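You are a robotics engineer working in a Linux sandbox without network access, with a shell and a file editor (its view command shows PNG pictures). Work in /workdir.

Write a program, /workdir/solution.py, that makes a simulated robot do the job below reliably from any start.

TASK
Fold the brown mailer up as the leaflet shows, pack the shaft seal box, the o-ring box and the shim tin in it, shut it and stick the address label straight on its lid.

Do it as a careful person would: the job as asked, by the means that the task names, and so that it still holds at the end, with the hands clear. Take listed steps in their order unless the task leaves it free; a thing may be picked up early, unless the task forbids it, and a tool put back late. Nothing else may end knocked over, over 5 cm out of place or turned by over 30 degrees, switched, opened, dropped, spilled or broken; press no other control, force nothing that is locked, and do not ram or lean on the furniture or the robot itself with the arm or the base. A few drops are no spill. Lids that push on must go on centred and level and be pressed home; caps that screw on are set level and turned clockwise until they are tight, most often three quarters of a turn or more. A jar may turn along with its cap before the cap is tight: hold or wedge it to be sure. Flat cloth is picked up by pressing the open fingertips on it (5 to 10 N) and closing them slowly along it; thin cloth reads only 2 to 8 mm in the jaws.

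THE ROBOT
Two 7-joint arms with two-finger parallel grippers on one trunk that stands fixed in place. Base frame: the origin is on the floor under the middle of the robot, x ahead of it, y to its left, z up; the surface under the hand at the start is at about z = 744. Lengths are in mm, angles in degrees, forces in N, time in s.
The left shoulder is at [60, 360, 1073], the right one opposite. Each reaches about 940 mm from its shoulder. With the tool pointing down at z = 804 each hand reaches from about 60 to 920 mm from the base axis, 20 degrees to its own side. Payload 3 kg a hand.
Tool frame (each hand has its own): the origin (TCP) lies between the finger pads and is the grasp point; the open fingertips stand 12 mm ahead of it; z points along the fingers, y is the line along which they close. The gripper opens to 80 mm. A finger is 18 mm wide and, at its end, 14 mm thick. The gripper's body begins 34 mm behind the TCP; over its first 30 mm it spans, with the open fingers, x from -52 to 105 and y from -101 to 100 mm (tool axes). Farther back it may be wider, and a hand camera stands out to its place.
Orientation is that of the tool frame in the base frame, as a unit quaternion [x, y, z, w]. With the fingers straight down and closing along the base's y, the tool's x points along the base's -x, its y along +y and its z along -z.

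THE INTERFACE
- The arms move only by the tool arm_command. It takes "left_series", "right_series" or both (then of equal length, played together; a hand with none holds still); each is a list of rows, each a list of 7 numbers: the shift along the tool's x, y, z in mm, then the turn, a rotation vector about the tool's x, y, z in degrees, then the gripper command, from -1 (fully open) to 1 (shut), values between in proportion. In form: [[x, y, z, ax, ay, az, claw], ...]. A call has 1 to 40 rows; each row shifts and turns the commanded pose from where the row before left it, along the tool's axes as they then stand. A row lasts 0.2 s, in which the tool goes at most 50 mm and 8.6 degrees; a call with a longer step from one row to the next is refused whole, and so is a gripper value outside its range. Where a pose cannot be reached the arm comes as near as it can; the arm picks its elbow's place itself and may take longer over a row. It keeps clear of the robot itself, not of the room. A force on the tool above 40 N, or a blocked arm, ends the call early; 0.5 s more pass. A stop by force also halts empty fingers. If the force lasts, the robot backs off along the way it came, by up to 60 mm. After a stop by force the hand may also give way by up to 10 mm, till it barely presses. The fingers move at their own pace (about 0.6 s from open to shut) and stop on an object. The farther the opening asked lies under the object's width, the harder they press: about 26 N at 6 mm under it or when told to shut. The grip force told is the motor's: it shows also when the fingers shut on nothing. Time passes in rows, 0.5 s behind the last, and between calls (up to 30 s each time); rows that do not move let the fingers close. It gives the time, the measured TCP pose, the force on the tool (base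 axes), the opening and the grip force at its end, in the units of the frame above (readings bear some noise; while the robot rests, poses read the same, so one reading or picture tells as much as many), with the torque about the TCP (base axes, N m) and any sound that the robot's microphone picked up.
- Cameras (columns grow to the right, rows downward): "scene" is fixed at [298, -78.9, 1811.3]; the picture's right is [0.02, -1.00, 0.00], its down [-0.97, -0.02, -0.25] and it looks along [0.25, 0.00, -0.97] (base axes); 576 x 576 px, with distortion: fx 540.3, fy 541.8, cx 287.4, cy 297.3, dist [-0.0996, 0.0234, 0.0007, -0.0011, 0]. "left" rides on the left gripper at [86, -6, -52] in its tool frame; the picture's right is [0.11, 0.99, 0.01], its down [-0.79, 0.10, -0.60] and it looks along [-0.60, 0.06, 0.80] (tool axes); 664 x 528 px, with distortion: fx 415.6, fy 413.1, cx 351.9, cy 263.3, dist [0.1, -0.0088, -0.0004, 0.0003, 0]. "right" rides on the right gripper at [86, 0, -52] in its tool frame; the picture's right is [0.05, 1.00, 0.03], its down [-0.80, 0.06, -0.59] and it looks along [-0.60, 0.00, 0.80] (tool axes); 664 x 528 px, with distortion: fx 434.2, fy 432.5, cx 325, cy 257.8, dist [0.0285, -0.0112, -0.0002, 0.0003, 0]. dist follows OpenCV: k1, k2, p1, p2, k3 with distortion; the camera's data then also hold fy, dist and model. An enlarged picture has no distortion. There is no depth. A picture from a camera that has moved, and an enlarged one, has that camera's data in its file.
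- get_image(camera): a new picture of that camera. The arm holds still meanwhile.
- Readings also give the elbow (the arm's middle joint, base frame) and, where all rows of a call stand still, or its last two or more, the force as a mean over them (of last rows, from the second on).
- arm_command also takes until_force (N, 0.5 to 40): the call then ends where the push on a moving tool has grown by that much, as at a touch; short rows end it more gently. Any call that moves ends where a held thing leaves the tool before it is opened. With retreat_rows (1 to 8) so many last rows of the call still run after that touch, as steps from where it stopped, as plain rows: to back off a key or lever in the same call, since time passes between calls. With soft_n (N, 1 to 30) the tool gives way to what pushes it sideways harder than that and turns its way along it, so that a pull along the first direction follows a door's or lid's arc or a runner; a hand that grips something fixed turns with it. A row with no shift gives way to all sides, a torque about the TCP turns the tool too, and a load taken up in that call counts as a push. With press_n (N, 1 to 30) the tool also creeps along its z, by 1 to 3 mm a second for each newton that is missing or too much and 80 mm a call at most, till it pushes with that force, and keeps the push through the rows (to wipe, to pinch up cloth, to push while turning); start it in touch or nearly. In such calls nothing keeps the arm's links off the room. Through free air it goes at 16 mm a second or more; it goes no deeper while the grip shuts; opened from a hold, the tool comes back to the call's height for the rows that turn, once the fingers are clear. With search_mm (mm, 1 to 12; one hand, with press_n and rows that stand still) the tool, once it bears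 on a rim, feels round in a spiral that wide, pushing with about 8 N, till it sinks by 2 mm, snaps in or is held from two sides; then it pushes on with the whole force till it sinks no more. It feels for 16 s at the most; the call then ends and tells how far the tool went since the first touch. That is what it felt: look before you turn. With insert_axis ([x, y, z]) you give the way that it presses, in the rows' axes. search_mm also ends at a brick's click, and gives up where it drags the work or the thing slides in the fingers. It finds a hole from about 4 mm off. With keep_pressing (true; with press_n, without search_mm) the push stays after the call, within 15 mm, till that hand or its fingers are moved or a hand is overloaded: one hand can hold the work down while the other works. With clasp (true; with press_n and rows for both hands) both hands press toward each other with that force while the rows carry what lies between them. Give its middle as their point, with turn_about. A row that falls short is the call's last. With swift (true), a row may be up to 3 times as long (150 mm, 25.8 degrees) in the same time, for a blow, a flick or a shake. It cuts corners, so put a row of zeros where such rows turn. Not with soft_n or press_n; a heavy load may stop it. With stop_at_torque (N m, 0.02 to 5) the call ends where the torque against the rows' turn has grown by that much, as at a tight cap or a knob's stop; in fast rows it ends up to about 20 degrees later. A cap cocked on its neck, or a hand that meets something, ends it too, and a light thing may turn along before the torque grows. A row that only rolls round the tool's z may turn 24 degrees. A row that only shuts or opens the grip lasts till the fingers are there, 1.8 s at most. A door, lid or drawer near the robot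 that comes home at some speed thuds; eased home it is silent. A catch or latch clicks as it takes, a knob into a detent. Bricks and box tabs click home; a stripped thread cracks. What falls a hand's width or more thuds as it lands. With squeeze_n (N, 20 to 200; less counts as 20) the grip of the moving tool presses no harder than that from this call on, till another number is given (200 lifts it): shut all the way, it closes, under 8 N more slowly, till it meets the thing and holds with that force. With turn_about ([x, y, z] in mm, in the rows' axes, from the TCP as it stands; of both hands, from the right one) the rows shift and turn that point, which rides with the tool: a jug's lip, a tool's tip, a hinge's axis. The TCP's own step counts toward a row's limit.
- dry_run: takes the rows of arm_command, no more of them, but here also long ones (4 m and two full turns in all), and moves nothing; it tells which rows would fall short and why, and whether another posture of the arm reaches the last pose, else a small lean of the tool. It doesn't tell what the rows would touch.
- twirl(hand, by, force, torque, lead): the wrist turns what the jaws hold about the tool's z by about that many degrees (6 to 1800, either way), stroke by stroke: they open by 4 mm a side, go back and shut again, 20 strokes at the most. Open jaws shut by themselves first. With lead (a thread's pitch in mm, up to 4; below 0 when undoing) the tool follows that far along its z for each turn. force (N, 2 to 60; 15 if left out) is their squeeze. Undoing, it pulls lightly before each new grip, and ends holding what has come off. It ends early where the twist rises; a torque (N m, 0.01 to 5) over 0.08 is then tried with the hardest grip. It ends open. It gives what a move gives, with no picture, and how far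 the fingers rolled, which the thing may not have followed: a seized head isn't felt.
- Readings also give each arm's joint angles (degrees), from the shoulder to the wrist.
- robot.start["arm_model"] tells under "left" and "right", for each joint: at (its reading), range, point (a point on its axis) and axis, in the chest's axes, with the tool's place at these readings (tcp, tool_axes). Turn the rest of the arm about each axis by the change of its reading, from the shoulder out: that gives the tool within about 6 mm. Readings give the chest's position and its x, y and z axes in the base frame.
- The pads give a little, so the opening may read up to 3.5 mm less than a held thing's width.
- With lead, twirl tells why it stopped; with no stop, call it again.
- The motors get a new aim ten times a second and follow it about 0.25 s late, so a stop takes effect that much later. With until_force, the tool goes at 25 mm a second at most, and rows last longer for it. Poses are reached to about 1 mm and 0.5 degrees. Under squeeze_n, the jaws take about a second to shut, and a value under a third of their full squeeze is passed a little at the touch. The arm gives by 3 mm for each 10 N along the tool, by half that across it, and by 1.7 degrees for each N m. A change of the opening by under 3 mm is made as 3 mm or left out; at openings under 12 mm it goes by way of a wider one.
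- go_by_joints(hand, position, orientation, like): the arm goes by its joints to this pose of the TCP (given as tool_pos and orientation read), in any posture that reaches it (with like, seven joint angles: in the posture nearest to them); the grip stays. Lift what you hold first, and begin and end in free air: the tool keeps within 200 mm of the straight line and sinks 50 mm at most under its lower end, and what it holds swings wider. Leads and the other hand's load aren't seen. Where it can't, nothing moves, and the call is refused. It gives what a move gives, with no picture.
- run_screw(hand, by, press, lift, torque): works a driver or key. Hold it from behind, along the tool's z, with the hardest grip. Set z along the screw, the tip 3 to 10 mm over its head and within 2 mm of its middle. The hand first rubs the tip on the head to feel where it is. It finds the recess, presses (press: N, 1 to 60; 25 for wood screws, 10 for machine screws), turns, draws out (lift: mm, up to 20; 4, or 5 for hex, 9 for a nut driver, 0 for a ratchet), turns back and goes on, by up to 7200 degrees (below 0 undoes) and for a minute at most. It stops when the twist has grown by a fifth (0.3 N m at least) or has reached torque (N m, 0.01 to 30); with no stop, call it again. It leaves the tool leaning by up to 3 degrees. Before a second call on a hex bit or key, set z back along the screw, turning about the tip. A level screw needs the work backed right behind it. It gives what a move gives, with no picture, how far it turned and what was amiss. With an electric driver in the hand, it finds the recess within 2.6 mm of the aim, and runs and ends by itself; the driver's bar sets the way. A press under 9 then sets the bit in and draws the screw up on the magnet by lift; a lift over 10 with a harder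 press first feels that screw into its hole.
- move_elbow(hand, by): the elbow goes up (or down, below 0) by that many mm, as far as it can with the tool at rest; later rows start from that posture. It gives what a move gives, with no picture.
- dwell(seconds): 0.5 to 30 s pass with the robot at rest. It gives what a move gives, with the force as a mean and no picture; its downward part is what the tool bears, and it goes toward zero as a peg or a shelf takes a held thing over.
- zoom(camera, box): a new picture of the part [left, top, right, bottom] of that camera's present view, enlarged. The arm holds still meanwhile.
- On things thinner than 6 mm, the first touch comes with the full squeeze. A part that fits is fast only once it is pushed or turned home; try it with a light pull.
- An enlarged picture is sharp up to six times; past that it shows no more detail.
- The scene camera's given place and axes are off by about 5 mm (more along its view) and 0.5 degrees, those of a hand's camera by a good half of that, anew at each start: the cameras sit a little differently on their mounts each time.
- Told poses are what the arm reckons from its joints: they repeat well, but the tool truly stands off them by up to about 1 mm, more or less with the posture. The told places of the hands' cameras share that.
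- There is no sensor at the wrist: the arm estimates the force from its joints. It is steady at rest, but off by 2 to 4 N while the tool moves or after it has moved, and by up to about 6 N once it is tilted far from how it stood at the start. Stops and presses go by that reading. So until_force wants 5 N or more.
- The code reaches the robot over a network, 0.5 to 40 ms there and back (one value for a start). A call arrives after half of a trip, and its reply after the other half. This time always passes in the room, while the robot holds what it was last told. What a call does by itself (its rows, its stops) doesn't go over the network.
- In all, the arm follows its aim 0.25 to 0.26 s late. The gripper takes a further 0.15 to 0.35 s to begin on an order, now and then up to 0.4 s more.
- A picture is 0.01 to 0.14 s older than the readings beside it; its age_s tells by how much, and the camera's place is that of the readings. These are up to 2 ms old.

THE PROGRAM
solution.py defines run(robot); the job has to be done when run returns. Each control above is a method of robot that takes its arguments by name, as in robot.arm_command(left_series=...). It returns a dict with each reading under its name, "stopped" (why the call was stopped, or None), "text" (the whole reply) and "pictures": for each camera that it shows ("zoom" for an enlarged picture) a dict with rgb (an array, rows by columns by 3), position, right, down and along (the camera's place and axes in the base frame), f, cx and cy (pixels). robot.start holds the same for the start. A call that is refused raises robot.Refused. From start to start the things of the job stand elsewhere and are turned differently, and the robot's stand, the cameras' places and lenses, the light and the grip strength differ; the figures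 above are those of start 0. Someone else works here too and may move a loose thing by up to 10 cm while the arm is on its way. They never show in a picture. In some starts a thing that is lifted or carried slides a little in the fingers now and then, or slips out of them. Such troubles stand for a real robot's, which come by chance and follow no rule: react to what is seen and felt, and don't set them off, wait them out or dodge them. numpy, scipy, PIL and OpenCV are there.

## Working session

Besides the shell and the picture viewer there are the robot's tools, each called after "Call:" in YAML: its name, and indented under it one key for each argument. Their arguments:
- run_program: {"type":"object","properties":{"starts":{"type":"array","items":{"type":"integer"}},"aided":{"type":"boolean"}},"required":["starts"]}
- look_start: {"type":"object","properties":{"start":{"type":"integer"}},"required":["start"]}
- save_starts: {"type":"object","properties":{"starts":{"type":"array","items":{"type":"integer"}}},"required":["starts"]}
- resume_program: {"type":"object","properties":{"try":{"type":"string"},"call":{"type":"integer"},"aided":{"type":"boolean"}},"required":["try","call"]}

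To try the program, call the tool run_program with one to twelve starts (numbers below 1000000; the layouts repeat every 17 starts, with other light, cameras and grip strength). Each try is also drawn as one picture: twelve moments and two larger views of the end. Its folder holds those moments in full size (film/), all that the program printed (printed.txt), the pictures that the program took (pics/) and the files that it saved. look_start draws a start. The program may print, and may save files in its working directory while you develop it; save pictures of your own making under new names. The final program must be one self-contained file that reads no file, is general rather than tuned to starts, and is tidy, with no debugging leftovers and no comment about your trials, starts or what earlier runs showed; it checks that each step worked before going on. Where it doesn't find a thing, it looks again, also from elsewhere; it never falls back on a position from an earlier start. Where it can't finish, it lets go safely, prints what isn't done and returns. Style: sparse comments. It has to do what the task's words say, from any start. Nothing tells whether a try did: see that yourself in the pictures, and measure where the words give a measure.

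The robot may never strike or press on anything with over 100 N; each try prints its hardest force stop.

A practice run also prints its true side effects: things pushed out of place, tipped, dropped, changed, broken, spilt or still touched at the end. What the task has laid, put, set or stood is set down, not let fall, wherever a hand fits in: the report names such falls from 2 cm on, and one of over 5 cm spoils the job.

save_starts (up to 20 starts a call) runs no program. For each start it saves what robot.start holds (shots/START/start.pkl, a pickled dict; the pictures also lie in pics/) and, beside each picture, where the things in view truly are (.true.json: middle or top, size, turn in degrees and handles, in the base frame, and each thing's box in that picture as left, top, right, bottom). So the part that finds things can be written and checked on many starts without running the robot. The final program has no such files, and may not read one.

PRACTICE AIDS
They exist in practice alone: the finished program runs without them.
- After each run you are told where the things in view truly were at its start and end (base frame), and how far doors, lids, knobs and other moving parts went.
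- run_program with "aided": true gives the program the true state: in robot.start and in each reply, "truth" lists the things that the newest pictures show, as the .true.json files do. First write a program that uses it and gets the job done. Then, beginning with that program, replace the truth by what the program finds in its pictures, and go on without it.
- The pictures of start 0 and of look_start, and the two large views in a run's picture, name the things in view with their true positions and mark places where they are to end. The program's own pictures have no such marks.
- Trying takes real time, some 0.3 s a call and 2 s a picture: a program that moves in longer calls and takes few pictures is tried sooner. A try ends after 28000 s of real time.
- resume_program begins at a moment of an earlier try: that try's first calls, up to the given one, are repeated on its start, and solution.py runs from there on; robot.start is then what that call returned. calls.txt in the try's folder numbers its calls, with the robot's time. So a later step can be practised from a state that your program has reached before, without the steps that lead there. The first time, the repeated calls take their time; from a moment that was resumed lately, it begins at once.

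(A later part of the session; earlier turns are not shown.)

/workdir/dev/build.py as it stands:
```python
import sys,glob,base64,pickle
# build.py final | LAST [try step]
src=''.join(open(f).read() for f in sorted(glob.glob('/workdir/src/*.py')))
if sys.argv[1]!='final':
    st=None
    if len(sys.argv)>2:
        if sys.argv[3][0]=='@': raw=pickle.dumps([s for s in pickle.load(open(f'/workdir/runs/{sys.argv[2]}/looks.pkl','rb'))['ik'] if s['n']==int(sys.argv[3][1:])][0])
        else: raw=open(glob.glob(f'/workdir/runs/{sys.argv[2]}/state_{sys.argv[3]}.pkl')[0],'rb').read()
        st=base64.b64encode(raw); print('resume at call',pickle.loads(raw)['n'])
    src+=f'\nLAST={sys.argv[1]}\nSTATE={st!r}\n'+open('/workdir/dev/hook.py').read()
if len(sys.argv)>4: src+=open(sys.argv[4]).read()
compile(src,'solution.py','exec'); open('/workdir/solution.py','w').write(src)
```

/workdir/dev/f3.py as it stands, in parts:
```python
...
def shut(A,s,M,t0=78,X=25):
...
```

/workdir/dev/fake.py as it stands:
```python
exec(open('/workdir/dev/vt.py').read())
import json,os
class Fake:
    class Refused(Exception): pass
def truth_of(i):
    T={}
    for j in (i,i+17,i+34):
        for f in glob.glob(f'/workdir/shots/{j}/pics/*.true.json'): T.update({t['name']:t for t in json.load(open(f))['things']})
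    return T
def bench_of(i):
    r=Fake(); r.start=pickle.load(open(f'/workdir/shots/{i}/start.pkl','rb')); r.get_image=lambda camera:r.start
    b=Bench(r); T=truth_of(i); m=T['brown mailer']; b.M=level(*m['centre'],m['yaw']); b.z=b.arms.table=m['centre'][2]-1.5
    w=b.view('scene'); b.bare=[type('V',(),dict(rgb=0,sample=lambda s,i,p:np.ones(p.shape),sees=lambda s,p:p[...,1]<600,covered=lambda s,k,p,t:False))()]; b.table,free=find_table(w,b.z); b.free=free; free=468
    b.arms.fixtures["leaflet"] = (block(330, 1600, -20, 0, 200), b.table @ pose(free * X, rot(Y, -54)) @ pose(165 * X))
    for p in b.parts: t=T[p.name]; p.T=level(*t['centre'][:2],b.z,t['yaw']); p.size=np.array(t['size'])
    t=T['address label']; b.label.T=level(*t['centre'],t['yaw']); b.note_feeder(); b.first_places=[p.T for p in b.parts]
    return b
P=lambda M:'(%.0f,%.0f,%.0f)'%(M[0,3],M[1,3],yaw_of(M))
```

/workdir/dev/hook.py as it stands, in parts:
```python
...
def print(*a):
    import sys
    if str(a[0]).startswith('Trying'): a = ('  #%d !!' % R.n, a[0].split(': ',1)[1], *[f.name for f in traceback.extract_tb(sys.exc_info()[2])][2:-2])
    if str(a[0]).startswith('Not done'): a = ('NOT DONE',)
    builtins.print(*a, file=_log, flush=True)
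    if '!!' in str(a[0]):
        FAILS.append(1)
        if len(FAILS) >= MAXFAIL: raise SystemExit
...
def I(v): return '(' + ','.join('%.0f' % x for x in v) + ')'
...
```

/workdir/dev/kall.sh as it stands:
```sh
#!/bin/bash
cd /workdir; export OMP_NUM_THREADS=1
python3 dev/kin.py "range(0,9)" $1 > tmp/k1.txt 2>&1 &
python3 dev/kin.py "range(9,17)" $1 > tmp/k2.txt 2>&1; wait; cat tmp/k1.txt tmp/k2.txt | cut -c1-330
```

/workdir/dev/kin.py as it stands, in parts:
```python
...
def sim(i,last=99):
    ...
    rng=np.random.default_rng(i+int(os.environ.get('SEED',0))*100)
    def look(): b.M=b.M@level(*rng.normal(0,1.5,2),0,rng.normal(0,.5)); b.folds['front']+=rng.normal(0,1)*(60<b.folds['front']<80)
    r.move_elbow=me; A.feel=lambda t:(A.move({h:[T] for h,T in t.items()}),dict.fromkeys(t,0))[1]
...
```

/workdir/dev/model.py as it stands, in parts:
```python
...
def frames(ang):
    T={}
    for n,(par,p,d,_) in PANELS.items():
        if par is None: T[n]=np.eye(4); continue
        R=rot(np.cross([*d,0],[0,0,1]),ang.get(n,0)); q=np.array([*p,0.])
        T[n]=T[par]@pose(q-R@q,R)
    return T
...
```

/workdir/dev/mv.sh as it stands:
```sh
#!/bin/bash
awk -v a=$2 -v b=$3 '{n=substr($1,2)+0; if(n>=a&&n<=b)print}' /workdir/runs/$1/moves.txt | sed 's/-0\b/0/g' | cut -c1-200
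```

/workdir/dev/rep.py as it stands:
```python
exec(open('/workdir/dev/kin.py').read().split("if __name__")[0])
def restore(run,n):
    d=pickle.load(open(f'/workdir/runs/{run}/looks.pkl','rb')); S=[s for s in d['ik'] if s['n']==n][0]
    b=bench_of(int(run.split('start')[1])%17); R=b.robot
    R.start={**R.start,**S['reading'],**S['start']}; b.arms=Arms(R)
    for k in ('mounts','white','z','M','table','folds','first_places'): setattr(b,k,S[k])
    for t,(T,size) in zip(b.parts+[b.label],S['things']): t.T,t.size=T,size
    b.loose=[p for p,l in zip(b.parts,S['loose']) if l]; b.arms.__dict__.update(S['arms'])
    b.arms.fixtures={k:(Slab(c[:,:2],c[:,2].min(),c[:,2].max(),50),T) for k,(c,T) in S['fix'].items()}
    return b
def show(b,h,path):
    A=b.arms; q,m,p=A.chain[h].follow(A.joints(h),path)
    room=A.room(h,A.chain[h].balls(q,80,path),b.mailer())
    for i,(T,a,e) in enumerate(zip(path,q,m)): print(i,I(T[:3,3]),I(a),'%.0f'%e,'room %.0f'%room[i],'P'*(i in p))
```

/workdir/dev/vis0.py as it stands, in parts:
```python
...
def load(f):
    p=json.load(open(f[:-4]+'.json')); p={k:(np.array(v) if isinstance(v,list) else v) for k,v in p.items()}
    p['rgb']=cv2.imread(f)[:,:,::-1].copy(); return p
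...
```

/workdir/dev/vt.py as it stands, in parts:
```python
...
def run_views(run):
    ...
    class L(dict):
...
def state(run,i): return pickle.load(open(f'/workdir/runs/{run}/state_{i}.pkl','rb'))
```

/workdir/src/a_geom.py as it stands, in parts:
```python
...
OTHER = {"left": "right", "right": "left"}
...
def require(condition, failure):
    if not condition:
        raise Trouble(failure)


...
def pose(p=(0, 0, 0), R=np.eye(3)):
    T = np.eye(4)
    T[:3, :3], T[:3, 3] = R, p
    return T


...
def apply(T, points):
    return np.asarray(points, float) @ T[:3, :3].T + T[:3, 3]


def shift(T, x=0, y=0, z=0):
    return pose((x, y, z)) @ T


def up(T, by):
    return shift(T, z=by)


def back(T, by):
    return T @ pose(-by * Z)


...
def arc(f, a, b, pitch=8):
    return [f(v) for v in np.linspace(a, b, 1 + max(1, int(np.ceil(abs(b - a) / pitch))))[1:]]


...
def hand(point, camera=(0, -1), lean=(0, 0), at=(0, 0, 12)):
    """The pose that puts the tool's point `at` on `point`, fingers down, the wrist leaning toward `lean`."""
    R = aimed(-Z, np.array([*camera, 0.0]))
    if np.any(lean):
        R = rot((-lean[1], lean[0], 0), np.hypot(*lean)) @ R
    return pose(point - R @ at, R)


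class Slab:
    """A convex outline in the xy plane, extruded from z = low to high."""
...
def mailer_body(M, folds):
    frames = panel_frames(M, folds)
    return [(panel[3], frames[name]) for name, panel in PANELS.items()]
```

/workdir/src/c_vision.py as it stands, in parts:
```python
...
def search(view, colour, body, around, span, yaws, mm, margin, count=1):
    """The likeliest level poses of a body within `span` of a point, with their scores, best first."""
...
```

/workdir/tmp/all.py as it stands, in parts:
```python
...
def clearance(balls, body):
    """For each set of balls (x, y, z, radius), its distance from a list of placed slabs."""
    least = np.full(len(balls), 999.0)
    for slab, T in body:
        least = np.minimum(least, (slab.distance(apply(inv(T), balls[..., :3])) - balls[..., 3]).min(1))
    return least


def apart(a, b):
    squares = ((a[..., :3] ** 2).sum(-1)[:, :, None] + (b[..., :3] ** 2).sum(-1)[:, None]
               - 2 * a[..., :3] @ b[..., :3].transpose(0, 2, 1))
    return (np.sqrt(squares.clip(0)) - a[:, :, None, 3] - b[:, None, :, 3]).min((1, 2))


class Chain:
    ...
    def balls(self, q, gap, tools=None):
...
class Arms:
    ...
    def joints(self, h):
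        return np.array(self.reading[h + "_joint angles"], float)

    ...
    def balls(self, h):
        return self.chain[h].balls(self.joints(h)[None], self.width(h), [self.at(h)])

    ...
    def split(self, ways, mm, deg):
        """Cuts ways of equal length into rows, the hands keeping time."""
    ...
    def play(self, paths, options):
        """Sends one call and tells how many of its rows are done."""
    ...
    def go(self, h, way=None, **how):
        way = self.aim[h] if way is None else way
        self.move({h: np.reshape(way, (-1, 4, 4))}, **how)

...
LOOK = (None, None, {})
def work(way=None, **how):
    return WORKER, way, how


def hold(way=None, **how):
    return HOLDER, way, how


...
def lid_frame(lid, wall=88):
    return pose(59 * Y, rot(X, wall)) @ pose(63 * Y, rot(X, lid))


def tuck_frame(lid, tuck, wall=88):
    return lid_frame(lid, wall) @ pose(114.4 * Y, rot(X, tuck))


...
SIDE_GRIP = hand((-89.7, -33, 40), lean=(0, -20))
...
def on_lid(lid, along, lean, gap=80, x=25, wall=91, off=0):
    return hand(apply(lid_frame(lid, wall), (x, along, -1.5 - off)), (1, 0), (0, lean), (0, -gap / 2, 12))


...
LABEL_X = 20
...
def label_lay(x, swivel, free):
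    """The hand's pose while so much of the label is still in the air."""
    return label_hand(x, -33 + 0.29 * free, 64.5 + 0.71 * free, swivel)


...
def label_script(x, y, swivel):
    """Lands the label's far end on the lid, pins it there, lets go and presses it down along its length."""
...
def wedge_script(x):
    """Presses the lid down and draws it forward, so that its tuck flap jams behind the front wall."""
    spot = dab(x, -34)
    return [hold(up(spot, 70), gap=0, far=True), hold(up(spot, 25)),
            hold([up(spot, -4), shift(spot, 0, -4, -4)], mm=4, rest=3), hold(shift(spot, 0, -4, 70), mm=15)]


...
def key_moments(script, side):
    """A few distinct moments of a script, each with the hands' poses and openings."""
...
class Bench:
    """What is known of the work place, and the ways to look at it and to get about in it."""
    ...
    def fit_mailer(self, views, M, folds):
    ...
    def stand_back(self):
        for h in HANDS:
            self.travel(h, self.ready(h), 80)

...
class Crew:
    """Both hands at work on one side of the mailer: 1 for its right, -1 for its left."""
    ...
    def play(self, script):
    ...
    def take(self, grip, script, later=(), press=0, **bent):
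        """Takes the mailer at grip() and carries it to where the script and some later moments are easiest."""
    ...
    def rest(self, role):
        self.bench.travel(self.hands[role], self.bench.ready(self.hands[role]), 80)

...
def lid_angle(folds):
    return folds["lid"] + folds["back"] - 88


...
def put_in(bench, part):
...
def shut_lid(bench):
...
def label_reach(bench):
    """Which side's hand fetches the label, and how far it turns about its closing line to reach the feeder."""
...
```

View /workdir/tmp/a.png

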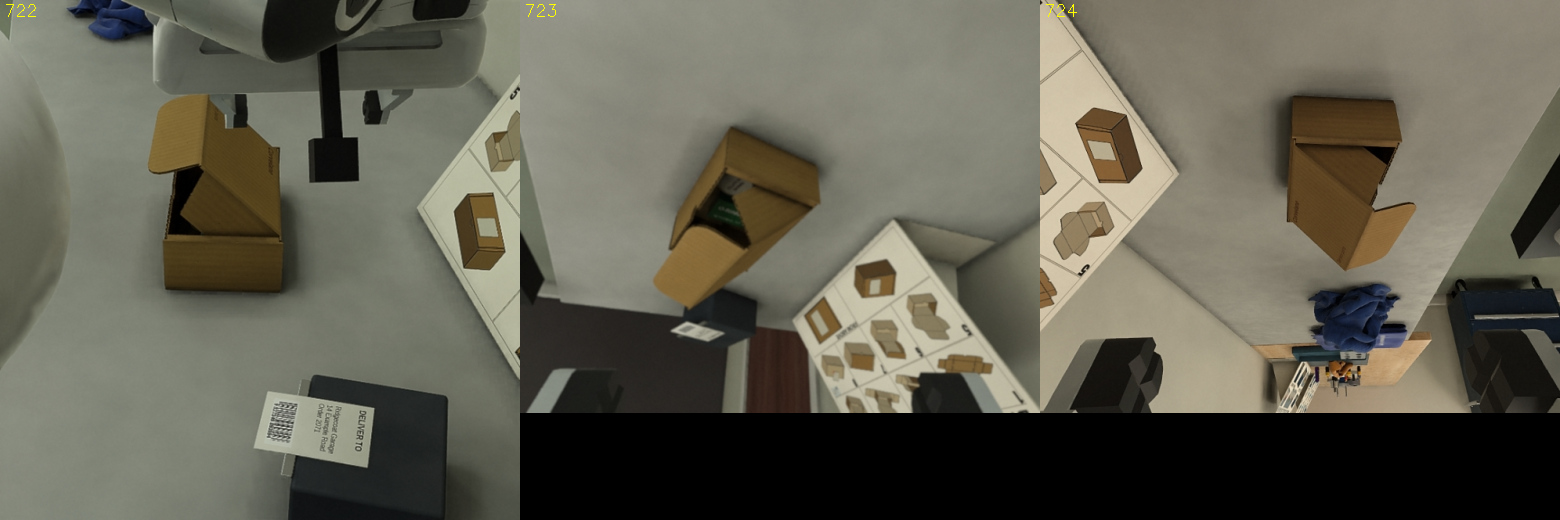

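```bash
cd /workdir && dev/mv.sh 090_start134 606 617 | cut -c1-170; cat > tmp/t2.py <<'EOF'
exec(open('/workdir/dev/rep.py').read())
for n in (614,615,634,638):
    b=restore('090_start134',n); A=b.arms
    a,c=A.balls('right')[0],A.balls('left')[0]
    D=np.linalg.norm(a[:,None,:3]-c[None,:,:3],axis=2)-a[:,None,3]-c[None,:,3]; i,j=np.unravel_index(D.argmin(),D.shape)
    print(n,P(b.M),'r',I(A.joints('right')),'l',I(A.joints('left')),'room %.0f'%D.min(),i,I(a[i]),j,I(c[j]))
d=pickle.load(open('/workdir/runs/090_start135/looks.pkl','rb')); last=None
for v in d['views']:
    t=v['truth'].get('address label'); 
    if t and t['centre']!=last: print(v['n'],t['centre'],t['n']); last=t['centre']
EOF
python3 tmp/t2.py; grep -n "^4[5-7][0-9] " runs/090_start135/calls.txt | cut -d: -f2 | awk '{printf "%s:%s:%s ", $1,$2,substr($4,1,3)}'; echo; head -30 runs/090_start135/log.txt | grep "route\|^\["
```

```text
#609  l(-52,75,185) f(-1,0,0) g0 j28 R(21,-15,120) f(2,-2,0) g0 j42 M(0,0,0)/0 t0 
#610  l(-52,75,185) f(-1,0,0) g0 j28 R(20,-29,77) f(1,-2,1) g0 j38 M(0,0,0)/0 t0 
#611  L(22,15,81) f(-2,1,0) g0 j24 r(20,-29,78) f(1,-2,1) g0 j38 M(0,0,0)/0 t0 
#612  L(22,15,69) f(-1,-4,12) g0 j24 r(20,-29,77) f(1,-1,0) g0 j38 M(0,0,0)/0 t0 
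#613  l(22,15,69) f(-1,-3,12) g0 j24 R(20,-27,82) f(0,-2,0) g13 j38 M(0,0,0)/0 t0 
#614  l(22,15,69) f(-2,-3,12) g0 j24 R(21,-56,82) f(2,-2,1) g13 j38 M(0,0,0)/0 t0 
#615  l(22,16,69) f(-1,-2,11) g0 j24 R(42,-88,94) f(2,-3,0) g13 j41 M(0,0,0)/0 t0 
614 (498,220,-121) r (43,61,40,77,-85,91,45) l (-54,76,74,113,-44,83,-119) room 51 6 (435,233,933,22) 21 (517,203,897,21)
615 (498,220,-121) r (40,58,46,83,-82,91,48) l (-54,76,74,113,-44,83,-119) room 65 42 (238,324,1010,50) 24 (60,360,973,70)
634 (498,221,-121) r (43,60,43,83,-87,90,50) l (-55,75,74,116,-44,81,-118) room 44 42 (219,324,984,50) 24 (60,360,973,70)
638 (498,221,-120) r (37,54,43,82,-83,90,41) l (-54,75,74,116,-44,81,-118) room 6 3 (472,212,899,9) 21 (506,201,897,21)
11 [738.0, -91.0, 815.0] 11
357 [685.0, -62.0, 740.0] 357
450:728.2:get 451:728.3:zoo 452:728.3:get 453:728.3:get 454:729.3:arm 455:732.6:arm 456:732.7:get 457:734.1:arm 458:735.0:arm 459:736.2:arm 460:739.1:arm 461:740.1:arm 462:742.9:arm 463:745.0:arm 464:745.0:zoo 465:745.0:get 466:745.1:get 467:746.7:arm 468:748.2:arm 469:750.8:arm 470:752.3:arm 471:753.3:arm 472:754.5:arm 473:754.5:get 474:754.6:zoo 475:754.6:get 476:754.7:get 477:755.6:arm 478:758.2:arm 479:758.2:get 
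[0] #0 t0 
[1] #44 t84 (419,97,13) z740.7
  #44 route (581,111,-67) -> (515,93,-77)
[2] #105 t175 
  #105 route (523,96,-76) -> (500,190,-90)
[3] #170 t290 
  #170 route (497,190,-89) -> (590,-110,-90)
[4] #254 t429 
  #254 route (591,-107,-90) -> (590,-50,-105)
[5] #326 t550 
  #326 route (590,-50,-105) -> (560,70,-90)
[6] #359 t600 
```

```bash
cd /workdir && dev/ed <<'EOF'
@@@
def shut_script(lid):
...
            work(arc(press, 68, 93, 2), rest=30), work(up(press(93), 40), mm=8), work(up(press(93), 110))]
===
def lid_span(lid, tuck):
    """The hand's lean and opening with one finger on the lid and one on the tuck flap."""
    across = apply(tuck_frame(lid, tuck, 91), (0, 31, -1.5)) - apply(lid_frame(lid, 91), (0, 80, -1.5))
    return np.degrees(np.arctan2(across[2], -across[1])), np.linalg.norm(across)


def lid_swing(start, end, tuck):
    return work(arc(lambda angle: on_lid(angle, 80, *lid_span(angle, tuck)), start, end, 3),
                gap=lid_span(0, tuck)[1], mm=6, rest=1)


def shut_script(lid):
    """Stands the lid up, bends its tuck flap in between the jaws and shuts it."""
    def push(angle):
        return on_lid(angle, 106, np.interp(angle, [-70, -25, 10], [30, 10, -10]), x=40, wall=88,
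                      off=np.interp(angle, [-70, 0], [4, 0]))

    low = min(lid, 0) - 2
    return [work(shift(push(low), 0, 20, 110), gap=80, far=True), work(shift(push(low), 0, 20, -2)),
            work(push(low), mm=8), work(arc(push, low, 6, 5), rest=2),
            work([on_lid(0, 100, 10), on_lid(0, 80, lid_span(0, 78)[0])]),
            *[lid_swing(0, 0, tuck) for tuck in (78, 95, 112, 130)],
            hold(SIDE_GRIP), hold(gap=30, rest=2),
            hold([back(SIDE_GRIP, 45), hand((-220, -90, 130), lean=(0, -10))], free=True), *tuck_in_script(0)]


def reshut_script(lid):
    """The same for a lid that has sprung half open."""
    start = on_lid(lid, 80, lid_span(lid, 70)[0])
    return [work(back(start, 70), gap=80, far=True), work(start, mm=8),
            *[lid_swing(lid, lid, tuck) for tuck in (70, 85, 100, 115, 130)], *tuck_in_script(lid)]


RELAX = 123


def tuck_in_script(lid):
    """Swings the lid over with its tuck flap held in, which so clears the front wall, and presses it down."""
    lean, gap = np.add(lid_span(68, 115), (10, 15))

    def press(angle):
        return on_lid(angle, 80, np.interp(angle, [68, 74, 90], [lean, 0, 3]), gap)

    return [lid_swing(lid, 50, 130), lid_swing(50, 50, RELAX), lid_swing(50, 68, RELAX), work(press(68), gap=gap, mm=4, rest=1),
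            work(arc(press, 68, 93, 2), rest=30), work(up(press(93), 40), mm=8), work(up(press(93), 110))]
@@@
def dab(x, y):
...
            hold([up(spot, -4), shift(spot, 0, -4, -4)], mm=4, rest=3), hold(shift(spot, 0, -4, 70), mm=15)]
===
def label_scripts(x, y, swivel):
    """The first lands the label's far end on the lid and pins it there, the second lets go."""
    high, landed, low = (shift(label_lay(x, swivel, free), y=y) for free in (71, 68, 21))
    pin = hand((x - 4, y + 24, 63.5), (-1, 1), (-30, 25), (9, 0, 12))
    loose = low @ pose(-5 * Y)
    return ([work(up(high, 30), gap=0, far=True), hold(back(pin, 150), gap=0, far=True), LOOK,
             work([up(high, 30), up(high, 6)], mm=20), work([landed, low], mm=4, rest=1),
             hold([back(pin, 150), up(pin, 12)], mm=25), hold(up(pin, -4), mm=4, rest=2)],
            [work(loose, gap=12, rest=4), work(shift(loose, 0, -38), mm=3),
             work(hand((170, -100, 170), (1, 0), (0, -20))), hold(up(pin, 50), mm=15)])


def press_script(x):
    """Presses the label down along its length. A last press draws the lid forward, so that its tuck flap jams."""
    spots = [hand((x, y, 63.5), (-1, 1), (-10, 10), (9, 0, 12)) for y in (34, 12, -5, -20, -34)]
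    script, last = [hold(up(spots[0], 60), gap=0, far=True)], spots[-1]
    for spot in spots:
        script += [hold(up(spot, 14), mm=15), hold(up(spot, -4), mm=4, rest=2), hold(up(spot, 20), mm=15)]
    return script + [hold([up(last, -4), shift(last, 0, -4, -4)], mm=4, rest=3), hold(shift(last, 0, -4, 70), mm=15)]
@@@
    bench.label.grip = side, swivel = label_reach(bench)
...
    require(folds["lid"] + folds["back"] > 177, "the lid is not shut")
===
    script = shut_script if lid_angle(folds) < 10 else reshut_script
    if script is shut_script:
        bench.label.grip = side, swivel = label_reach(bench)
        labelling = key_moments(sum(label_scripts(LABEL_X * side, 0, swivel), []) + press_script(LABEL_X * side), side)
        crew.take(lambda: SIDE_GRIP, script(lid_angle(folds)), labelling, press=4)
    with crew.folding({"lid": (90, -70, 92), "back": (90,), "tuck": (90,), ("wing", 1): (90,), ("wing", -1): (90,)},
                      {"lid": 45, "tuck": 68}):
        if lid_angle(folds) < 80:
            crew.play(script(lid_angle(folds)))
    require(lid_angle(folds) > 80, "the lid is not shut")
@@@
    crew.play(label_script(side * (LABEL_X - aside), np.clip(1 - ahead, -12, 12), swivel - side * turned))
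    bench.carried = None
===
    laying, leaving = label_scripts(side * (LABEL_X - aside), np.clip(1.5 - ahead, -12, 12), swivel - side * turned)
    crew.play(laying)
    bench.carried = None
    try:
        crew.play(leaving)
    except Trouble:
        bench.stand_back()
@@@
    """Wedges the lid and measures the label on it, whose slope tells whether the lid stays down."""
===
    """Presses label and lid down and measures the label, whose slope tells whether the lid stays shut."""
@@@
    Crew(bench, side).play(wedge_script(side * LABEL_X))
===
    Crew(bench, side).play(press_script(side * LABEL_X))
@@@
            ("stick the label on", stick_label),
            ("press the lid home with the label straight on it", press_home)]
===
            ("lay the label on the lid", stick_label),
            ("press label and lid down", press_home)]
@@@
    def explain(self, views, M, doubtful):
        """Fits the mailer as it should be, and again if other angles of the doubtful folds look likelier."""
        first = share, M, folds = self.fit_mailer(views, M, self.folds)
===
    def explain(self, views, M, folds, doubtful):
        """Fits the mailer with these folds, and again if other angles of the doubtful ones look likelier."""
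        first = share, M, folds = self.fit_mailer(views, M, folds)
@@@
    def look(self):
        """Brings the mailer's pose and folds up to date."""
===
    def look(self, *mishaps):
        """Brings the mailer's pose and folds up to date; each mishap gives other folds that it may have."""
@@@
        fits = [self.explain(views, self.M, self.doubtful)]
        if fits[0][0] < 0.75:
===
        fits = [self.explain(views, self.M, {**self.folds, **other}, self.doubtful) for other in ({}, *mishaps)]
        if max(found[0] for found in fits) < 0.75:
@@@
                    fits.append(self.explain(views, start, {**loose, **self.doubtful}))
===
                    fits.append(self.explain(views, start, self.folds, {**loose, **self.doubtful}))
@@@
    def folding(self, expected):
===
    def folding(self, expected, *mishaps):
@@@
            self.rest(role)
        self.bench.look()
===
            self.rest(role)
        self.bench.look(*mishaps)
@@@
        points = np.vstack([apply(T, slab.edge[::7]) for slab, T in mailer_body(pose(), self.folds)])
===
        """Points on the mailer at each of the frames. Once both sides stand, its lid needs room to swing back."""
        folds = {**self.folds, "lid": -80, "tuck": 70} if self.folds["rim", -1] > 75 else self.folds
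        points = np.vstack([apply(T, slab.edge[::7]) for slab, T in mailer_body(pose(), folds)])
@@@
        cost = ((25 - clearance(outline, self.arms.fixtures.values())).clip(0) / 4) ** 2
        cost += ((20 - floor).clip(0) / 6) ** 2
===
        room = clearance(outline, self.arms.fixtures.values())
        cost = ((25 - room).clip(0) / 4) ** 2 + 6 * (8 - room).clip(0) + ((20 - floor).clip(0) / 6) ** 2
@@@
            cost += ((30 - room).clip(0) / 6) ** 2 + 4 * (4 - room).clip(0)
===
            cost += ((30 - room).clip(0) / 6) ** 2 + 4 * (4 - room).clip(0)
            cost += ((75 - apart(balls[h], self.chain[OTHER[h]].shoulder)).clip(0) / 6) ** 2
@@@
def _(old, b):
    n0, v0
===
def _(old, b, *a):
    n0, v0
@@@
    try: old(b)
    finally:
        tf
===
    try: old(b, *a)
    finally:
        tf
EOF
cat > tmp/t1.py <<'EOF'
exec(open('/workdir/dev/vt.py').read())
import os
for run in sorted(os.listdir('runs')):
    if not run.startswith(('086','090')): continue
    V,d=run_views(run); L=[l for l in d['looks'] if l['doubtful'].get('lid')==(-70,92)][0]
    views=[V[v['n']] for v in L['views']]
    S=state(run,12)
    b=Bench.__new__(Bench); b.z=L['z']; b.folds=dict(L['folds']); b.loose=[]; b.arms=type('A',(),{'fixtures':{k:(Slab(c[:,:2],c[:,2].min(),c[:,2].max(),50),T) for k,(c,T) in S['fix'].items()}})
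    o=''
    for alt in ({},{'lid':45,'tuck':68}) + (({'lid':25,'tuck':78},{'lid':58,'tuck':78}) if '122' in run else ()):
        s,M,f=b.explain(views,L['M'],{**b.folds,**alt},L['doubtful'])
        o+=' | %.2f L%.1f B%.1f T%.1f'%(s,f['lid'],f['back'],f['tuck'])
    print(run[4:],o)
EOF
OMP_NUM_THREADS=1 python3 tmp/t1.py
```

```text
start102  | 0.99 L90.0 B91.6 T90.0 | 0.99 L94.6 B91.6 T82.5
start103  | 0.99 L90.0 B92.4 T90.0 | 0.85 L87.2 B92.4 T68.4
start104  | 0.99 L89.9 B91.9 T90.0 | 0.86 L88.1 B91.8 T67.8
start105  | 0.91 L90.0 B92.1 T90.0 | 0.81 L92.5 B92.0 T69.3
start107  | 1.00 L90.0 B92.3 T90.0 | 0.99 L87.3 B92.2 T85.9
start108  | 1.00 L90.0 B92.3 T90.0 | 0.85 L87.3 B92.1 T68.6
start109  | 0.97 L89.8 B91.9 T90.0 | 0.93 L85.9 B91.9 T68.0
start110  | 0.99 L90.0 B92.4 T90.0 | 0.84 L87.2 B92.4 T68.4
start116  | 1.00 L90.0 B92.0 T90.0 | 0.84 L86.7 B91.9 T69.2
start118  | 0.99 L90.0 B91.9 T90.0 | 0.94 L87.8 B91.7 T80.1
start122  | 0.87 L90.0 B92.2 T90.0 | 0.99 L41.9 B92.5 T64.9 | 0.88 L40.4 B93.0 T77.2 | 0.87 L43.4 B92.0 T77.7
start123  | 0.99 L90.0 B92.5 T90.0 | 0.84 L86.5 B92.3 T68.8
start125  | 0.99 L90.0 B92.4 T90.0 | 0.85 L86.0 B92.3 T68.1
start126  | 0.99 L90.3 B92.1 T90.0 | 0.94 L86.3 B92.0 T68.0
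start127  | 0.97 L90.0 B92.2 T90.0 | 0.94 L86.7 B92.1 T85.3
start128  | 0.99 L90.0 B92.6 T90.0 | 0.84 L88.3 B92.5 T68.8
start129  | 0.99 L90.0 B91.3 T90.0 | 0.84 L88.1 B91.2 T68.8
start130  | 0.98 L86.2 B92.4 T90.1 | 0.84 L86.7 B92.4 T68.4
start131  | 0.99 L90.1 B91.9 T90.0 | 0.94 L90.2 B91.7 T68.0
start132  | 0.99 L90.0 B91.9 T90.0 | 0.84 L86.4 B91.8 T68.9
start134  | 0.89 L89.9 B90.3 T90.0 | 0.90 L87.8 B90.7 T84.9
start135  | 0.99 L88.0 B91.8 T90.0 | 0.94 L86.0 B91.8 T68.0
```

```bash
cd /workdir && dev/mv.sh 090_start129 108 139 | cut -c1-150; echo; dev/mv.sh 090_start132 312 321 | cut -c1-150
```

```text
#108 move_elbow l(-278,-41,311) f(2,2,-2) g80 j35 R(231,-14,254) f(1,0,2) g70 j23 M(0,-1,-1)/0 t0 
#109  l(-279,-41,311) f(1,3,-3) g80 j35 R(57,-82,84) f(0,0,1) g70 j35 M(0,-1,-1)/0 t0 
#113  l(-279,-41,311) f(0,2,-2) g80 j35 R(61,-69,35) f(0,-1,2) g70 j42 M(0,-1,-1)/0 t0 
#114  l(-278,-41,311) f(0,2,-3) g80 j35 R(60,-69,36) f(0,1,1) g3 j42 M(-1,0,0)/0 t1 
#115  L(-279,-42,311) f(1,2,-3) g80 j35 R(62,-69,36) f(-1,0,1) g3 j41 M(0,-1,0)/0 t0 
#116  l(-279,-42,311) f(1,2,-3) g80 j35 R(62,-69,36) f(-1,0,1) g3 j41 M(0,-1,0)/0 t0 
#120  L(-88,239,179) f(2,3,-5) g80 j24 r(61,-69,36) f(1,0,2) g3 j41 M(-1,-1,0)/0 t0 
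#121  L(-86,256,105) f(3,4,-4) g80 j16 r(61,-69,36) f(0,-1,2) g3 j41 M(-1,-1,0)/0 t0 
#122 move_elbow L(-86,256,104) f(2,4,-4) g80 j20 r(61,-69,36) f(1,-1,2) g3 j41 M(-2,-1,0)/0 t0 
#123  L(-86,264,67) f(2,2,-4) g80 j16 r(61,-69,35) f(1,-1,2) g3 j41 M(-1,-1,0)/0 t0 
#124  l(-86,264,67) f(2,3,-4) g80 j16 R(77,-69,81) f(0,0,0) g3 j26 M(13,0,48)/-2 t12 F67
#125  L(-36,239,68) f(1,3,-4) g80 j17 r(78,-69,81) f(0,-1,0) g3 j26 M(14,2,47)/-2 t12 
#126  l(-36,239,68) f(2,3,-4) g80 j17 R(62,-69,36) f(0,1,1) g3 j41 M(1,0,0)/-1 t0 F74
#127  l(-36,239,68) f(2,3,-4) g80 j17 R(61,-70,36) f(0,1,1) g50 j41 M(0,-1,-1)/0 t0 
#128  l(-36,239,68) f(2,3,-4) g80 j17 R(56,-86,92) f(0,0,0) g50 j33 M(0,-1,-1)/0 t0 
#129  l(-36,239,68) f(3,3,-3) g80 j17 R(69,-30,128) f(1,-1,1) g80 j34 M(0,-1,-1)/0 t0 
#130  l(-36,239,68) f(2,4,-4) g80 j17 R(46,-9,123) f(1,-1,1) g80 j27 M(0,-1,-1)/0 t0 
#131  l(-36,239,68) f(2,2,-3) g80 j17 R(46,-10,27) f(1,-1,2) g80 j21 M(0,-1,-1)/0 t0 
#132  l(-36,239,68) f(2,3,-4) g80 j17 R(45,-9,3) f(5,-4,21) g79 j19 M(0,-1,-1)/0 t0 
#133  L(-54,-14,178) f(3,3,-2) g80 j25 r(45,-9,3) f(4,-3,21) g80 j19 M(0,-1,-1)/0 t0 
#134  L(-85,182,209) f(3,3,-4) g80 j33 r(45,-9,3) f(4,-3,20) g80 j19 M(0,-1,-1)/0 t0 
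#135  l(-85,183,209) f(2,3,-6) g80 j33 R(46,-9,34) f(-1,-1,0) g80 j22 M(0,-1,-1)/0 t0 
#136  l(-85,182,209) f(2,3,-4) g80 j33 R(46,-8,113) f(0,1,-1) g80 j28 M(0,-1,-1)/0 t0 
#137  L(-279,-41,310) f(1,2,-2) g80 j33 r(46,-9,112) f(0,-1,0) g80 j28 M(0,-1,-1)/0 t0 
#138 move_elbow L(-279,-41,310) f(1,2,-2) g80 j33 r(45,-9,112) f(0,0,1) g80 j28 M(0,-1,-1)/0 t0 
#139  l(-278,-41,310) f(0,1,-2) g80 j34 R(266,8,293) f(0,-1,2) g80 j30 M(0,-1,-1)/0 t0 

#315  L(-209,-10,125) f(-1,1,0) g80 j32 r(58,-60,38) f(2,-3,11) g3 j17 M(0,-1,0)/0 t0 
#316 move_elbow l(-209,-10,125) f(0,1,-1) g80 j32 R(58,-60,38) f(1,-1,11) g3 j31 M(0,-1,0)/0 t0 
#317  l(-209,-10,125) f(0,2,-1) g80 j32 R(63,-61,42) f(0,-1,-1) g3 j24 M(6,-2,0)/0 t0 
#318  L(-180,-8,25) f(-1,0,0) g80 j37 r(63,-61,42) f(0,-1,0) g3 j24 M(6,-2,0)/0 t0 sL0
#319  l(-180,-8,26) f(-1,0,0) g80 j37 R(59,-60,41) f(7,-2,17) g3 j30 M(1,-1,0)/0 t0 
#320  L(-36,-9,117) f(2,3,-2) g80 j24 r(59,-60,41) f(4,-2,17) g3 j30 M(0,-1,0)/0 t0 beL87
#321  L(-144,-9,158) f(-1,1,-1) g80 j32 r(59,-60,41) f(4,-2,16) g3 j30 M(0,-1,0)/0 t0 
```

```bash
cd /workdir && cat > dev/tilt.py <<'EOF'
import sys,glob,re
for d in sorted(sum([glob.glob(f'/workdir/runs/{r}_*') for r in sys.argv[1:]],[])):
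    log=open(d+'/log.txt').read(); st={int(a):int(b) for a,b in re.findall(r'\[(\d+)\] #(\d+)',log)}
    if 5 not in st: continue
    L=[l for l in open(d+'/moves.txt') if 'elbow' not in l]; o=''
    for i,l in enumerate(L):
        n=int(l.split()[0][1:]); t=re.search(r' t(\d+)',l)
        if not t: continue
        if st[2]<n<st[3] and re.search(r'[LR]\(-?3\d,2[34]\d,6\d\)',l): o+=' b%s/%s'%(t[1],re.search(r'M\(\S+,(\S+)\)',l)[1])
        if st[3]<n<st[5] and re.search(r'[LR]\(-?1[78]\d,-\d+,2\d\)',l) and 'g80' in l and abs(int(re.search(r'[LR]\(\S+?,(\S+?),',l)[1]))<15: o+=' s%s'%t[1]
    print(d[-3:],o,end=';')
EOF
python3 dev/tilt.py 083 086 090; echo; dev/mv.sh 090_start132 326 350 | cut -c1-150 | grep -v elbow
```

```text
t10  b17/57 s6 s7;t11  b17/58 s6 s6;t12  b17/57 s6 s7;t13  b17/59 s6 s6;t15  b17/58 s7 s6;rt4  b17/58 s6 s7;rt9  b17/57 s6 s7;102  b17/57 s6 s7;103  b17/57 s7 s7;104  b17/58 b0/-0 s6 s6;105  b17/59 s6 s7;107  b17/58 s6 s7;108  b17/57 s7 s7;109  b17/59 s6 s7;110  b17/58 s6 s7;116  b17/58 s6 s7;118  b17/57 s6 s7;122  b17/57 s6 s6;123  b17/58 s6 s6;125  b17/58 s7 s7;126  b17/57 s6 s7;127  b17/57 s6 s6;128  b17/57 s6 s6;129  b12/47 b17/57 s6 s6;130  b17/58 s6 s7;131  b17/57 b0/0 s6 s7;132  b17/56 s6 s0 s6;134  b17/59 s6 s7;135  b17/57 s6 s6;
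#326  l(-262,-86,310) f(2,2,-2) g80 j31 R(58,-60,41) f(1,-2,1) g23 j30 M(0,-2,0)/0 t0 
#327  L(-261,-86,309) f(2,2,-2) g80 j31 r(58,-60,41) f(1,-2,1) g23 j30 M(0,-2,0)/0 t0 
#328  l(-261,-86,310) f(0,2,-1) g80 j31 R(291,58,311) f(0,-1,1) g80 j32 M(0,-2,0)/0 t0 
#332  L(-261,-86,310) f(0,2,-1) g80 j31 r(291,58,312) f(0,-1,1) g80 j32 M(0,-2,0)/0 t0 
#333  l(-261,-86,309) f(1,1,-2) g80 j31 R(75,-59,85) f(-2,0,2) g70 j30 M(0,-2,0)/0 t0 
#337  l(-260,-86,309) f(1,1,-3) g80 j31 R(58,-59,37) f(-1,0,1) g70 j29 M(0,-2,0)/0 t0 
#338  l(-260,-86,309) f(1,2,-3) g80 j31 R(58,-59,38) f(0,0,2) g3 j29 M(1,1,0)/0 t0 
#339  l(-260,-86,309) f(1,1,-3) g80 j31 R(58,-59,38) f(1,0,11) g3 j29 M(1,1,0)/0 t0 
#343  L(-261,-86,310) f(1,1,-3) g80 j31 r(57,-60,38) f(1,0,11) g3 j29 M(0,-1,0)/0 t0 
#347  L(-210,-9,125) f(1,2,-1) g80 j32 r(57,-61,38) f(1,0,12) g3 j29 M(0,-1,0)/0 t0 
#348  l(-210,-10,125) f(0,2,-1) g80 j32 R(62,-60,41) f(1,1,1) g3 j22 M(1,-1,11)/0 t6 
#349  L(-181,-8,26) f(0,-1,0) g80 j36 r(62,-61,42) f(1,1,0) g3 j22 M(0,-1,11)/0 t6 
#350  l(-181,-8,26) f(-1,-1,-1) g80 j36 R(58,-60,38) f(2,0,8) g3 j28 M(0,-1,1)/0 t0 sL6 rL3 iL3
```

```bash
cd /workdir && dev/ed <<'EOF'
@@@
    with crew.folding({"lid": (90, -70, 92), "back": (90,), "tuck": (90,), ("wing", 1): (90,), ("wing", -1): (90,)},
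                      {"lid": 45, "tuck": 68}):
===
    shut = {"lid": (90, -70, 92), "tuck": (90, 50, 92), "back": (90,), ("wing", 1): (90,), ("wing", -1): (90,)}
    with crew.folding(shut, {"lid": 45, "tuck": 68}):
@@@
            if folds[name, side] < 65:
===
            if folds[name, side] < 60:
@@@
    require(min(folds["front ear", side], folds["back ear", side]) > 65, "an ear is not folded in")
===
    require(min(folds["front ear", side], folds["back ear", side]) > 60, "an ear is not folded in")
@@@
    with suppress(Slipped):
        put_in(bench, part)
===
    try:
        put_in(bench, part)
    except Slipped as mishap:
        print(f"While packing, {mishap}")
EOF
sed -i 's/def look(): b.M/def look(*a): b.M/' dev/kin.py
cat > tmp/x2.py <<'EOF'

def _plan(b):
    def t(b):
        global RELAX
        crew = Crew(b, 1); crew.held = b.M; b.look(); folds = b.folds
        RELAX = FIRST
        shut = {"lid": (90, -70, 92), "tuck": (90, 50, 92), "back": (90,), ("wing", 1): (90,), ("wing", -1): (90,)}
        with crew.folding(shut, {"lid": 45, "tuck": 68}):
            crew.play(shut_script(lid_angle(folds)))
        RELAX = SECOND
        if lid_angle(folds) < 80: shut_lid(b)
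        raise SystemExit
    return [('x%d' % i, t) for i in range(14)]
FIRST, SECOND = 113, 125
EOF
python3 dev/build.py 13 090_start122 @637 tmp/x2.py; (timeout 1500 dev/kall.sh > tmp/kall.txt 2>&1 &)
```

```text
resume at call 637
```

Call:
resume_program:
  try: "090_start122"
  call: 637
  aided: true

```text
start 122: the program ran to its end; ended at 1016 s after 21 calls; force stops 7, the hardest at 83 N; side effects: none; picture: runs/091_start122/film.png
truly, at the start (base frame, mm): brown mailer middle [557.0, -10.0, 749.0], turned 43.0 degrees; shaft seal box middle [350.0, 300.0, 757.0], turned 125.0 degrees; brown mailer inside top [555.0, -7.0, 751.0], turned 43.0 degrees; o-ring box middle [479.0, 342.0, 757.0], turned 1.0 degrees; shim tin middle [562.0, 287.0, 757.0], turned 91.0 degrees; address label middle [513.0, -346.0, 823.0], turned -117.0 degrees; mailer leaflet middle [840.0, -211.0, 881.0], turned -95.0 degrees; label feeder middle [549.0, -364.0, 785.0], turned -117.0 degrees; brown mailer left front ear middle [533.0, -154.0, 749.0], turned to -0.0 degrees (shut 90.0, open 0.0); brown mailer right lid wing middle [513.0, 194.0, 749.0], turned to 0.0 degrees (shut 90.0, open 0.0); brown mailer front wall middle [619.0, -76.0, 749.0], turned to 0.0 degrees (shut 90.0, open 0.0); brown mailer right back ear middle [582.0, 134.0, 749.0], turned to 0.0 degrees (shut 90.0, open 0.0); brown mailer left outer wall middle [466.0, -95.0, 749.0], turned to -0.0 degrees (shut 90.0, open 0.0); blue work t-shirt middle [565.0, 695.0, 790.0], its own corners (two of the hem, then the upper outer ends) [[431.0, 704.0, 750.0], [572.0, 711.0, 749.0], [460.0, 602.0, 752.0], [489.0, 758.0, 749.0]], the middle of its top edge [693.0, 654.0,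 756.0], 13% lying open; brown mailer left wall top middle [440.0, -119.0, 749.0], turned to 0.0 degrees (shut 90.0, open 0.0); brown mailer right front ear middle [703.0, 3.0, 749.0], turned to -0.0 degrees (shut 90.0, open 0.0)
truly, at the end (base frame, mm): brown mailer middle [568.0, 231.0, 768.0], turned 179.0 degrees; shaft seal box middle [439.0, 503.0, 757.0], turned 126.0 degrees; brown mailer inside top [568.0, 226.0, 768.0], turned 179.0 degrees; o-ring box middle [606.0, 449.0, 757.0], turned -3.0 degrees; shim tin middle [575.0, 519.0, 757.0], turned 100.0 degrees; label feeder middle [549.0, -364.0, 785.0], turned -117.0 degrees; brown mailer front wall middle [569.0, 288.0, 817.0], turned to 69.4 degrees (shut 90.0, open 0.0); brown mailer left front ear middle [685.0, 286.0, 816.0], turned to -0.1 degrees (shut 90.0, open 0.0); brown mailer right front ear middle [453.0, 290.0, 816.0], turned to 0.1 degrees (shut 90.0, open 0.0); brown mailer left outer wall middle [693.0, 229.0, 768.0], turned to 0.0 degrees (shut 90.0, open 0.0); brown mailer left wall top middle [728.0, 228.0, 768.0], turned to 0.5 degrees (shut 90.0, open 0.0); brown mailer left inner wall middle [762.0, 227.0, 768.0], turned to 0.1 degrees (shut 90.0, open 0.0); brown mailer right outer wall middle [443.0, 233.0, 768.0], turned to 0.0 degrees (shut 90.0, open 0.0); brown mailer right wall top middle [408.0, 233.0, 768.0], turned to 0.7 degrees (shut 90.0, open 0.0); brown mailer tuck flap middle [564.0, -31.0, 750.0], turned to 1.1 degrees (shut 90.0, open 0.0); mailer leaflet middle [840.0, -211.0, 881.0], turned -95.0 degrees
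truly, parts that move: brown mailer left front ear turns from 90 (shut) to 0 (open) degrees: -0 at the start, -0.1 to 0.2 on the way, -0.1 at the end; brown mailer right lid wing turns from 90 (shut) to 0 (open) degrees: 0 at the start, -2 to 2.1 on the way, 1.2 at the end; brown mailer front wall turns from 90 (shut) to 0 (open) degrees: 0 at the start, 0 to 127.5 on the way, 69.4 at the end; brown mailer right back ear turns from 90 (shut) to 0 (open) degrees: 0 at the start, 0 to 0.4 on the way, 0.4 at the end; brown mailer left outer wall turns from 90 (shut) to 0 (open) degrees: -0 at the start, -0.8 to 2.2 on the way, 0 at the end; brown mailer left wall top turns from 90 (shut) to 0 (open) degrees: 0 at the start, -0.9 to 0.7 on the way, 0.5 at the end; brown mailer right front ear turns from 90 (shut) to 0 (open) degrees: -0 at the start, -0 to 0.4 on the way, 0.1 at the end; brown mailer left inner wall turns from 90 (shut) to 0 (open) degrees: 0 at the start, 0 to 0.1 on the way, 0.1 at the end
```

```bash
cd /workdir && cat tmp/kall.txt; grep "^\[1[12]" runs/090_start126/log.txt; dev/mv.sh 090_start126 520 535 | cut -c1-130
```

```text
0 t724 e33 JJ.0.1.2a.3aa.4.5.6.7.8a.9a.10a.11.12.13
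1 t765 e45 J.0.1aaa
    sl l(-166,-81,40) z(0,0) q(-92,36,65,161,-87,32,9) M(402,201,-105).2 c31(440,40,-90) c34(440,70,-90).3.4.5.6.7.8a.9a.10a.11.12.13
2 t734 e44 J.0.1.2.3aaa.4.5.6.7.8a.9a.10a.11.12.13
3 t833 e58 JJ.0.1a.2 c60(410,-20,-90) c60(410,40,-90) c44(410,40,-90) c34(410,40,-75) c33(410,40,-75)a
    sl lT(-294,-114,100) z(-2,-2) q(-90,52,93,161,-71,69,10) M(383,-16,-105).3.4.5.6.7.8a.9a.10a.11.12.13
4 t751 e51 JJ.0.1.2 c50(410,-50,-90) c51(410,-20,-90) c43(410,-20,-90) c43(380,10,-75) c50(410,-50,-90).3aaa.4.5.6.7.8a.9a.10a.11.12.13
5 t748 e44 JJ.0.1aaa.2.3.4.5.6.7.8a.9a.10a.11.12.13
6 t746 e39 JJ.0.1.2a.3aa.4.5.6.7.8a.9a.10a.11.12.13
7 t735 e47 JJ.0.1a.2 c47(500,160,-90) c38(500,160,-90).3.4.5.6.7.8a.9a.10a.11.12.13
8 t757 e47 J.0.1 c132(423,19,-73)aa.2 c60(470,130,-90) c132(440,190,-90) c38(440,190,-90).3 c79(530,220,-90)a
    miss10 r (106,21,31) cam(-2,-9) z(-1,5) q(11,52,36,102,-92,33,119).4.5.6.7.8a
    sl l(-364,-212,124) z(0,0) q(-115,48,94,160,-69,52,-85) M(619,40,-89).9a.10a.11.12.13
9 t755 e41 J.0.1aaa.2 c31(440,40,-90) c31(440,40,-90).3a.4.5.6.7.8a.9a.10a.11.12.13
10 t742 e39 JJ.0.1.2a.3aa.4a.5.6.7.8a.9a.10a.11.12.13
11 t718 e35 JJ.0.1.2 c46(590,130,-105)aa.3 c35(590,100,-90).4.5.6.7.8a.9a.10a.11.12.13
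12 t740 e47 JJ.0.1a.2a.3.4a.5.6.7.8a.9a.10a.11.12.13
13 t727 e27 JJ.0.1aa r1 label13l(-160,81,10)r(165,-84,10) .2.3a.4.5.6.7.8a.9a.10a.11.12.13
14 t726 e36 JJ.0.1a.2.3aa.4.5.6.7.8a.9a.10a.11.12.13
15 t713 e41 J.0.1.2 c34(500,100,-90) c38(470,130,-90).3 c44(530,190,-90)a
    sl r(106,21,31) z(-1,5) q(-13,71,63,108,-112,54,116) M(528,192,-90).4.5.6.7.8a.9a.10a
    sl l(-260,-117,123) z(0,0) q(-124,63,93,162,-78,65,-166) M(565,222,-73).11.12.13
16 t719 e36 JJ.0.1a.2 c99(470,280,-105) c46(500,310,-105).3.4.5.6.7a.8a.9a.10a.11.12.13
[11] #518 t799 
[12] #560 t864 
#520  L(-59,-26,113) f(-1,0,1) g70 j25 r(284,-8,312) f(1,0,1) g80 j25 M(-1,-2,-1)/0 t0 
#521 move_elbow L(-59,-26,113) f(0,0,1) g70 j26 r(284,-8,312) f(1,0,1) g80 j25 M(-1,-2,-1)/0 t0 
#522  L(-89,-50,87) f(0,2,0) g70 j8 r(284,-8,312) f(1,0,-1) g80 j25 M(-1,-2,-1)/0 t0 
#523 move_elbow L(-89,-49,87) f(0,2,0) g70 j8 r(284,-8,312) f(1,0,-1) g80 j25 M(-1,-2,-1)/0 t0 
#527  L(-89,-32,39) f(0,0,1) g70 j20 r(284,-7,312) f(3,0,-1) g80 j25 M(-1,-2,-1)/1 t0 
#528  L(-89,-32,40) f(0,0,1) g10 j20 r(284,-7,312) f(3,0,-1) g80 j25 M(1,-2,-1)/0 t0 
#529  L(-94,44,40) f(-1,2,-1) g10 j27 r(284,-7,312) f(2,0,2) g80 j25 M(-1,25,-1)/-29 t0 
#530  l(-89,-32,40) f(-1,0,1) g10 j27 R(275,132,312) f(0,0,-2) g80 j23 M(1,-2,-1)/0 t0 
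#531  L(-89,-32,40) f(-2,1,10) g10 j27 r(275,132,312) f(0,1,-1) g80 j23 M(1,-2,-1)/0 t0 
#535  l(-90,-32,40) f(-3,0,12) g10 j27 R(40,151,214) f(1,-1,0) g80 j27 M(-1,-2,-1)/0 t0 
```

```bash
cd /workdir && sed -i 's/^FIRST, SECOND.*/FIRST, SECOND = 102, 125/' tmp/x2.py && python3 dev/build.py 13 090_start126 @531 tmp/x2.py
```

```text
resume at call 531
```

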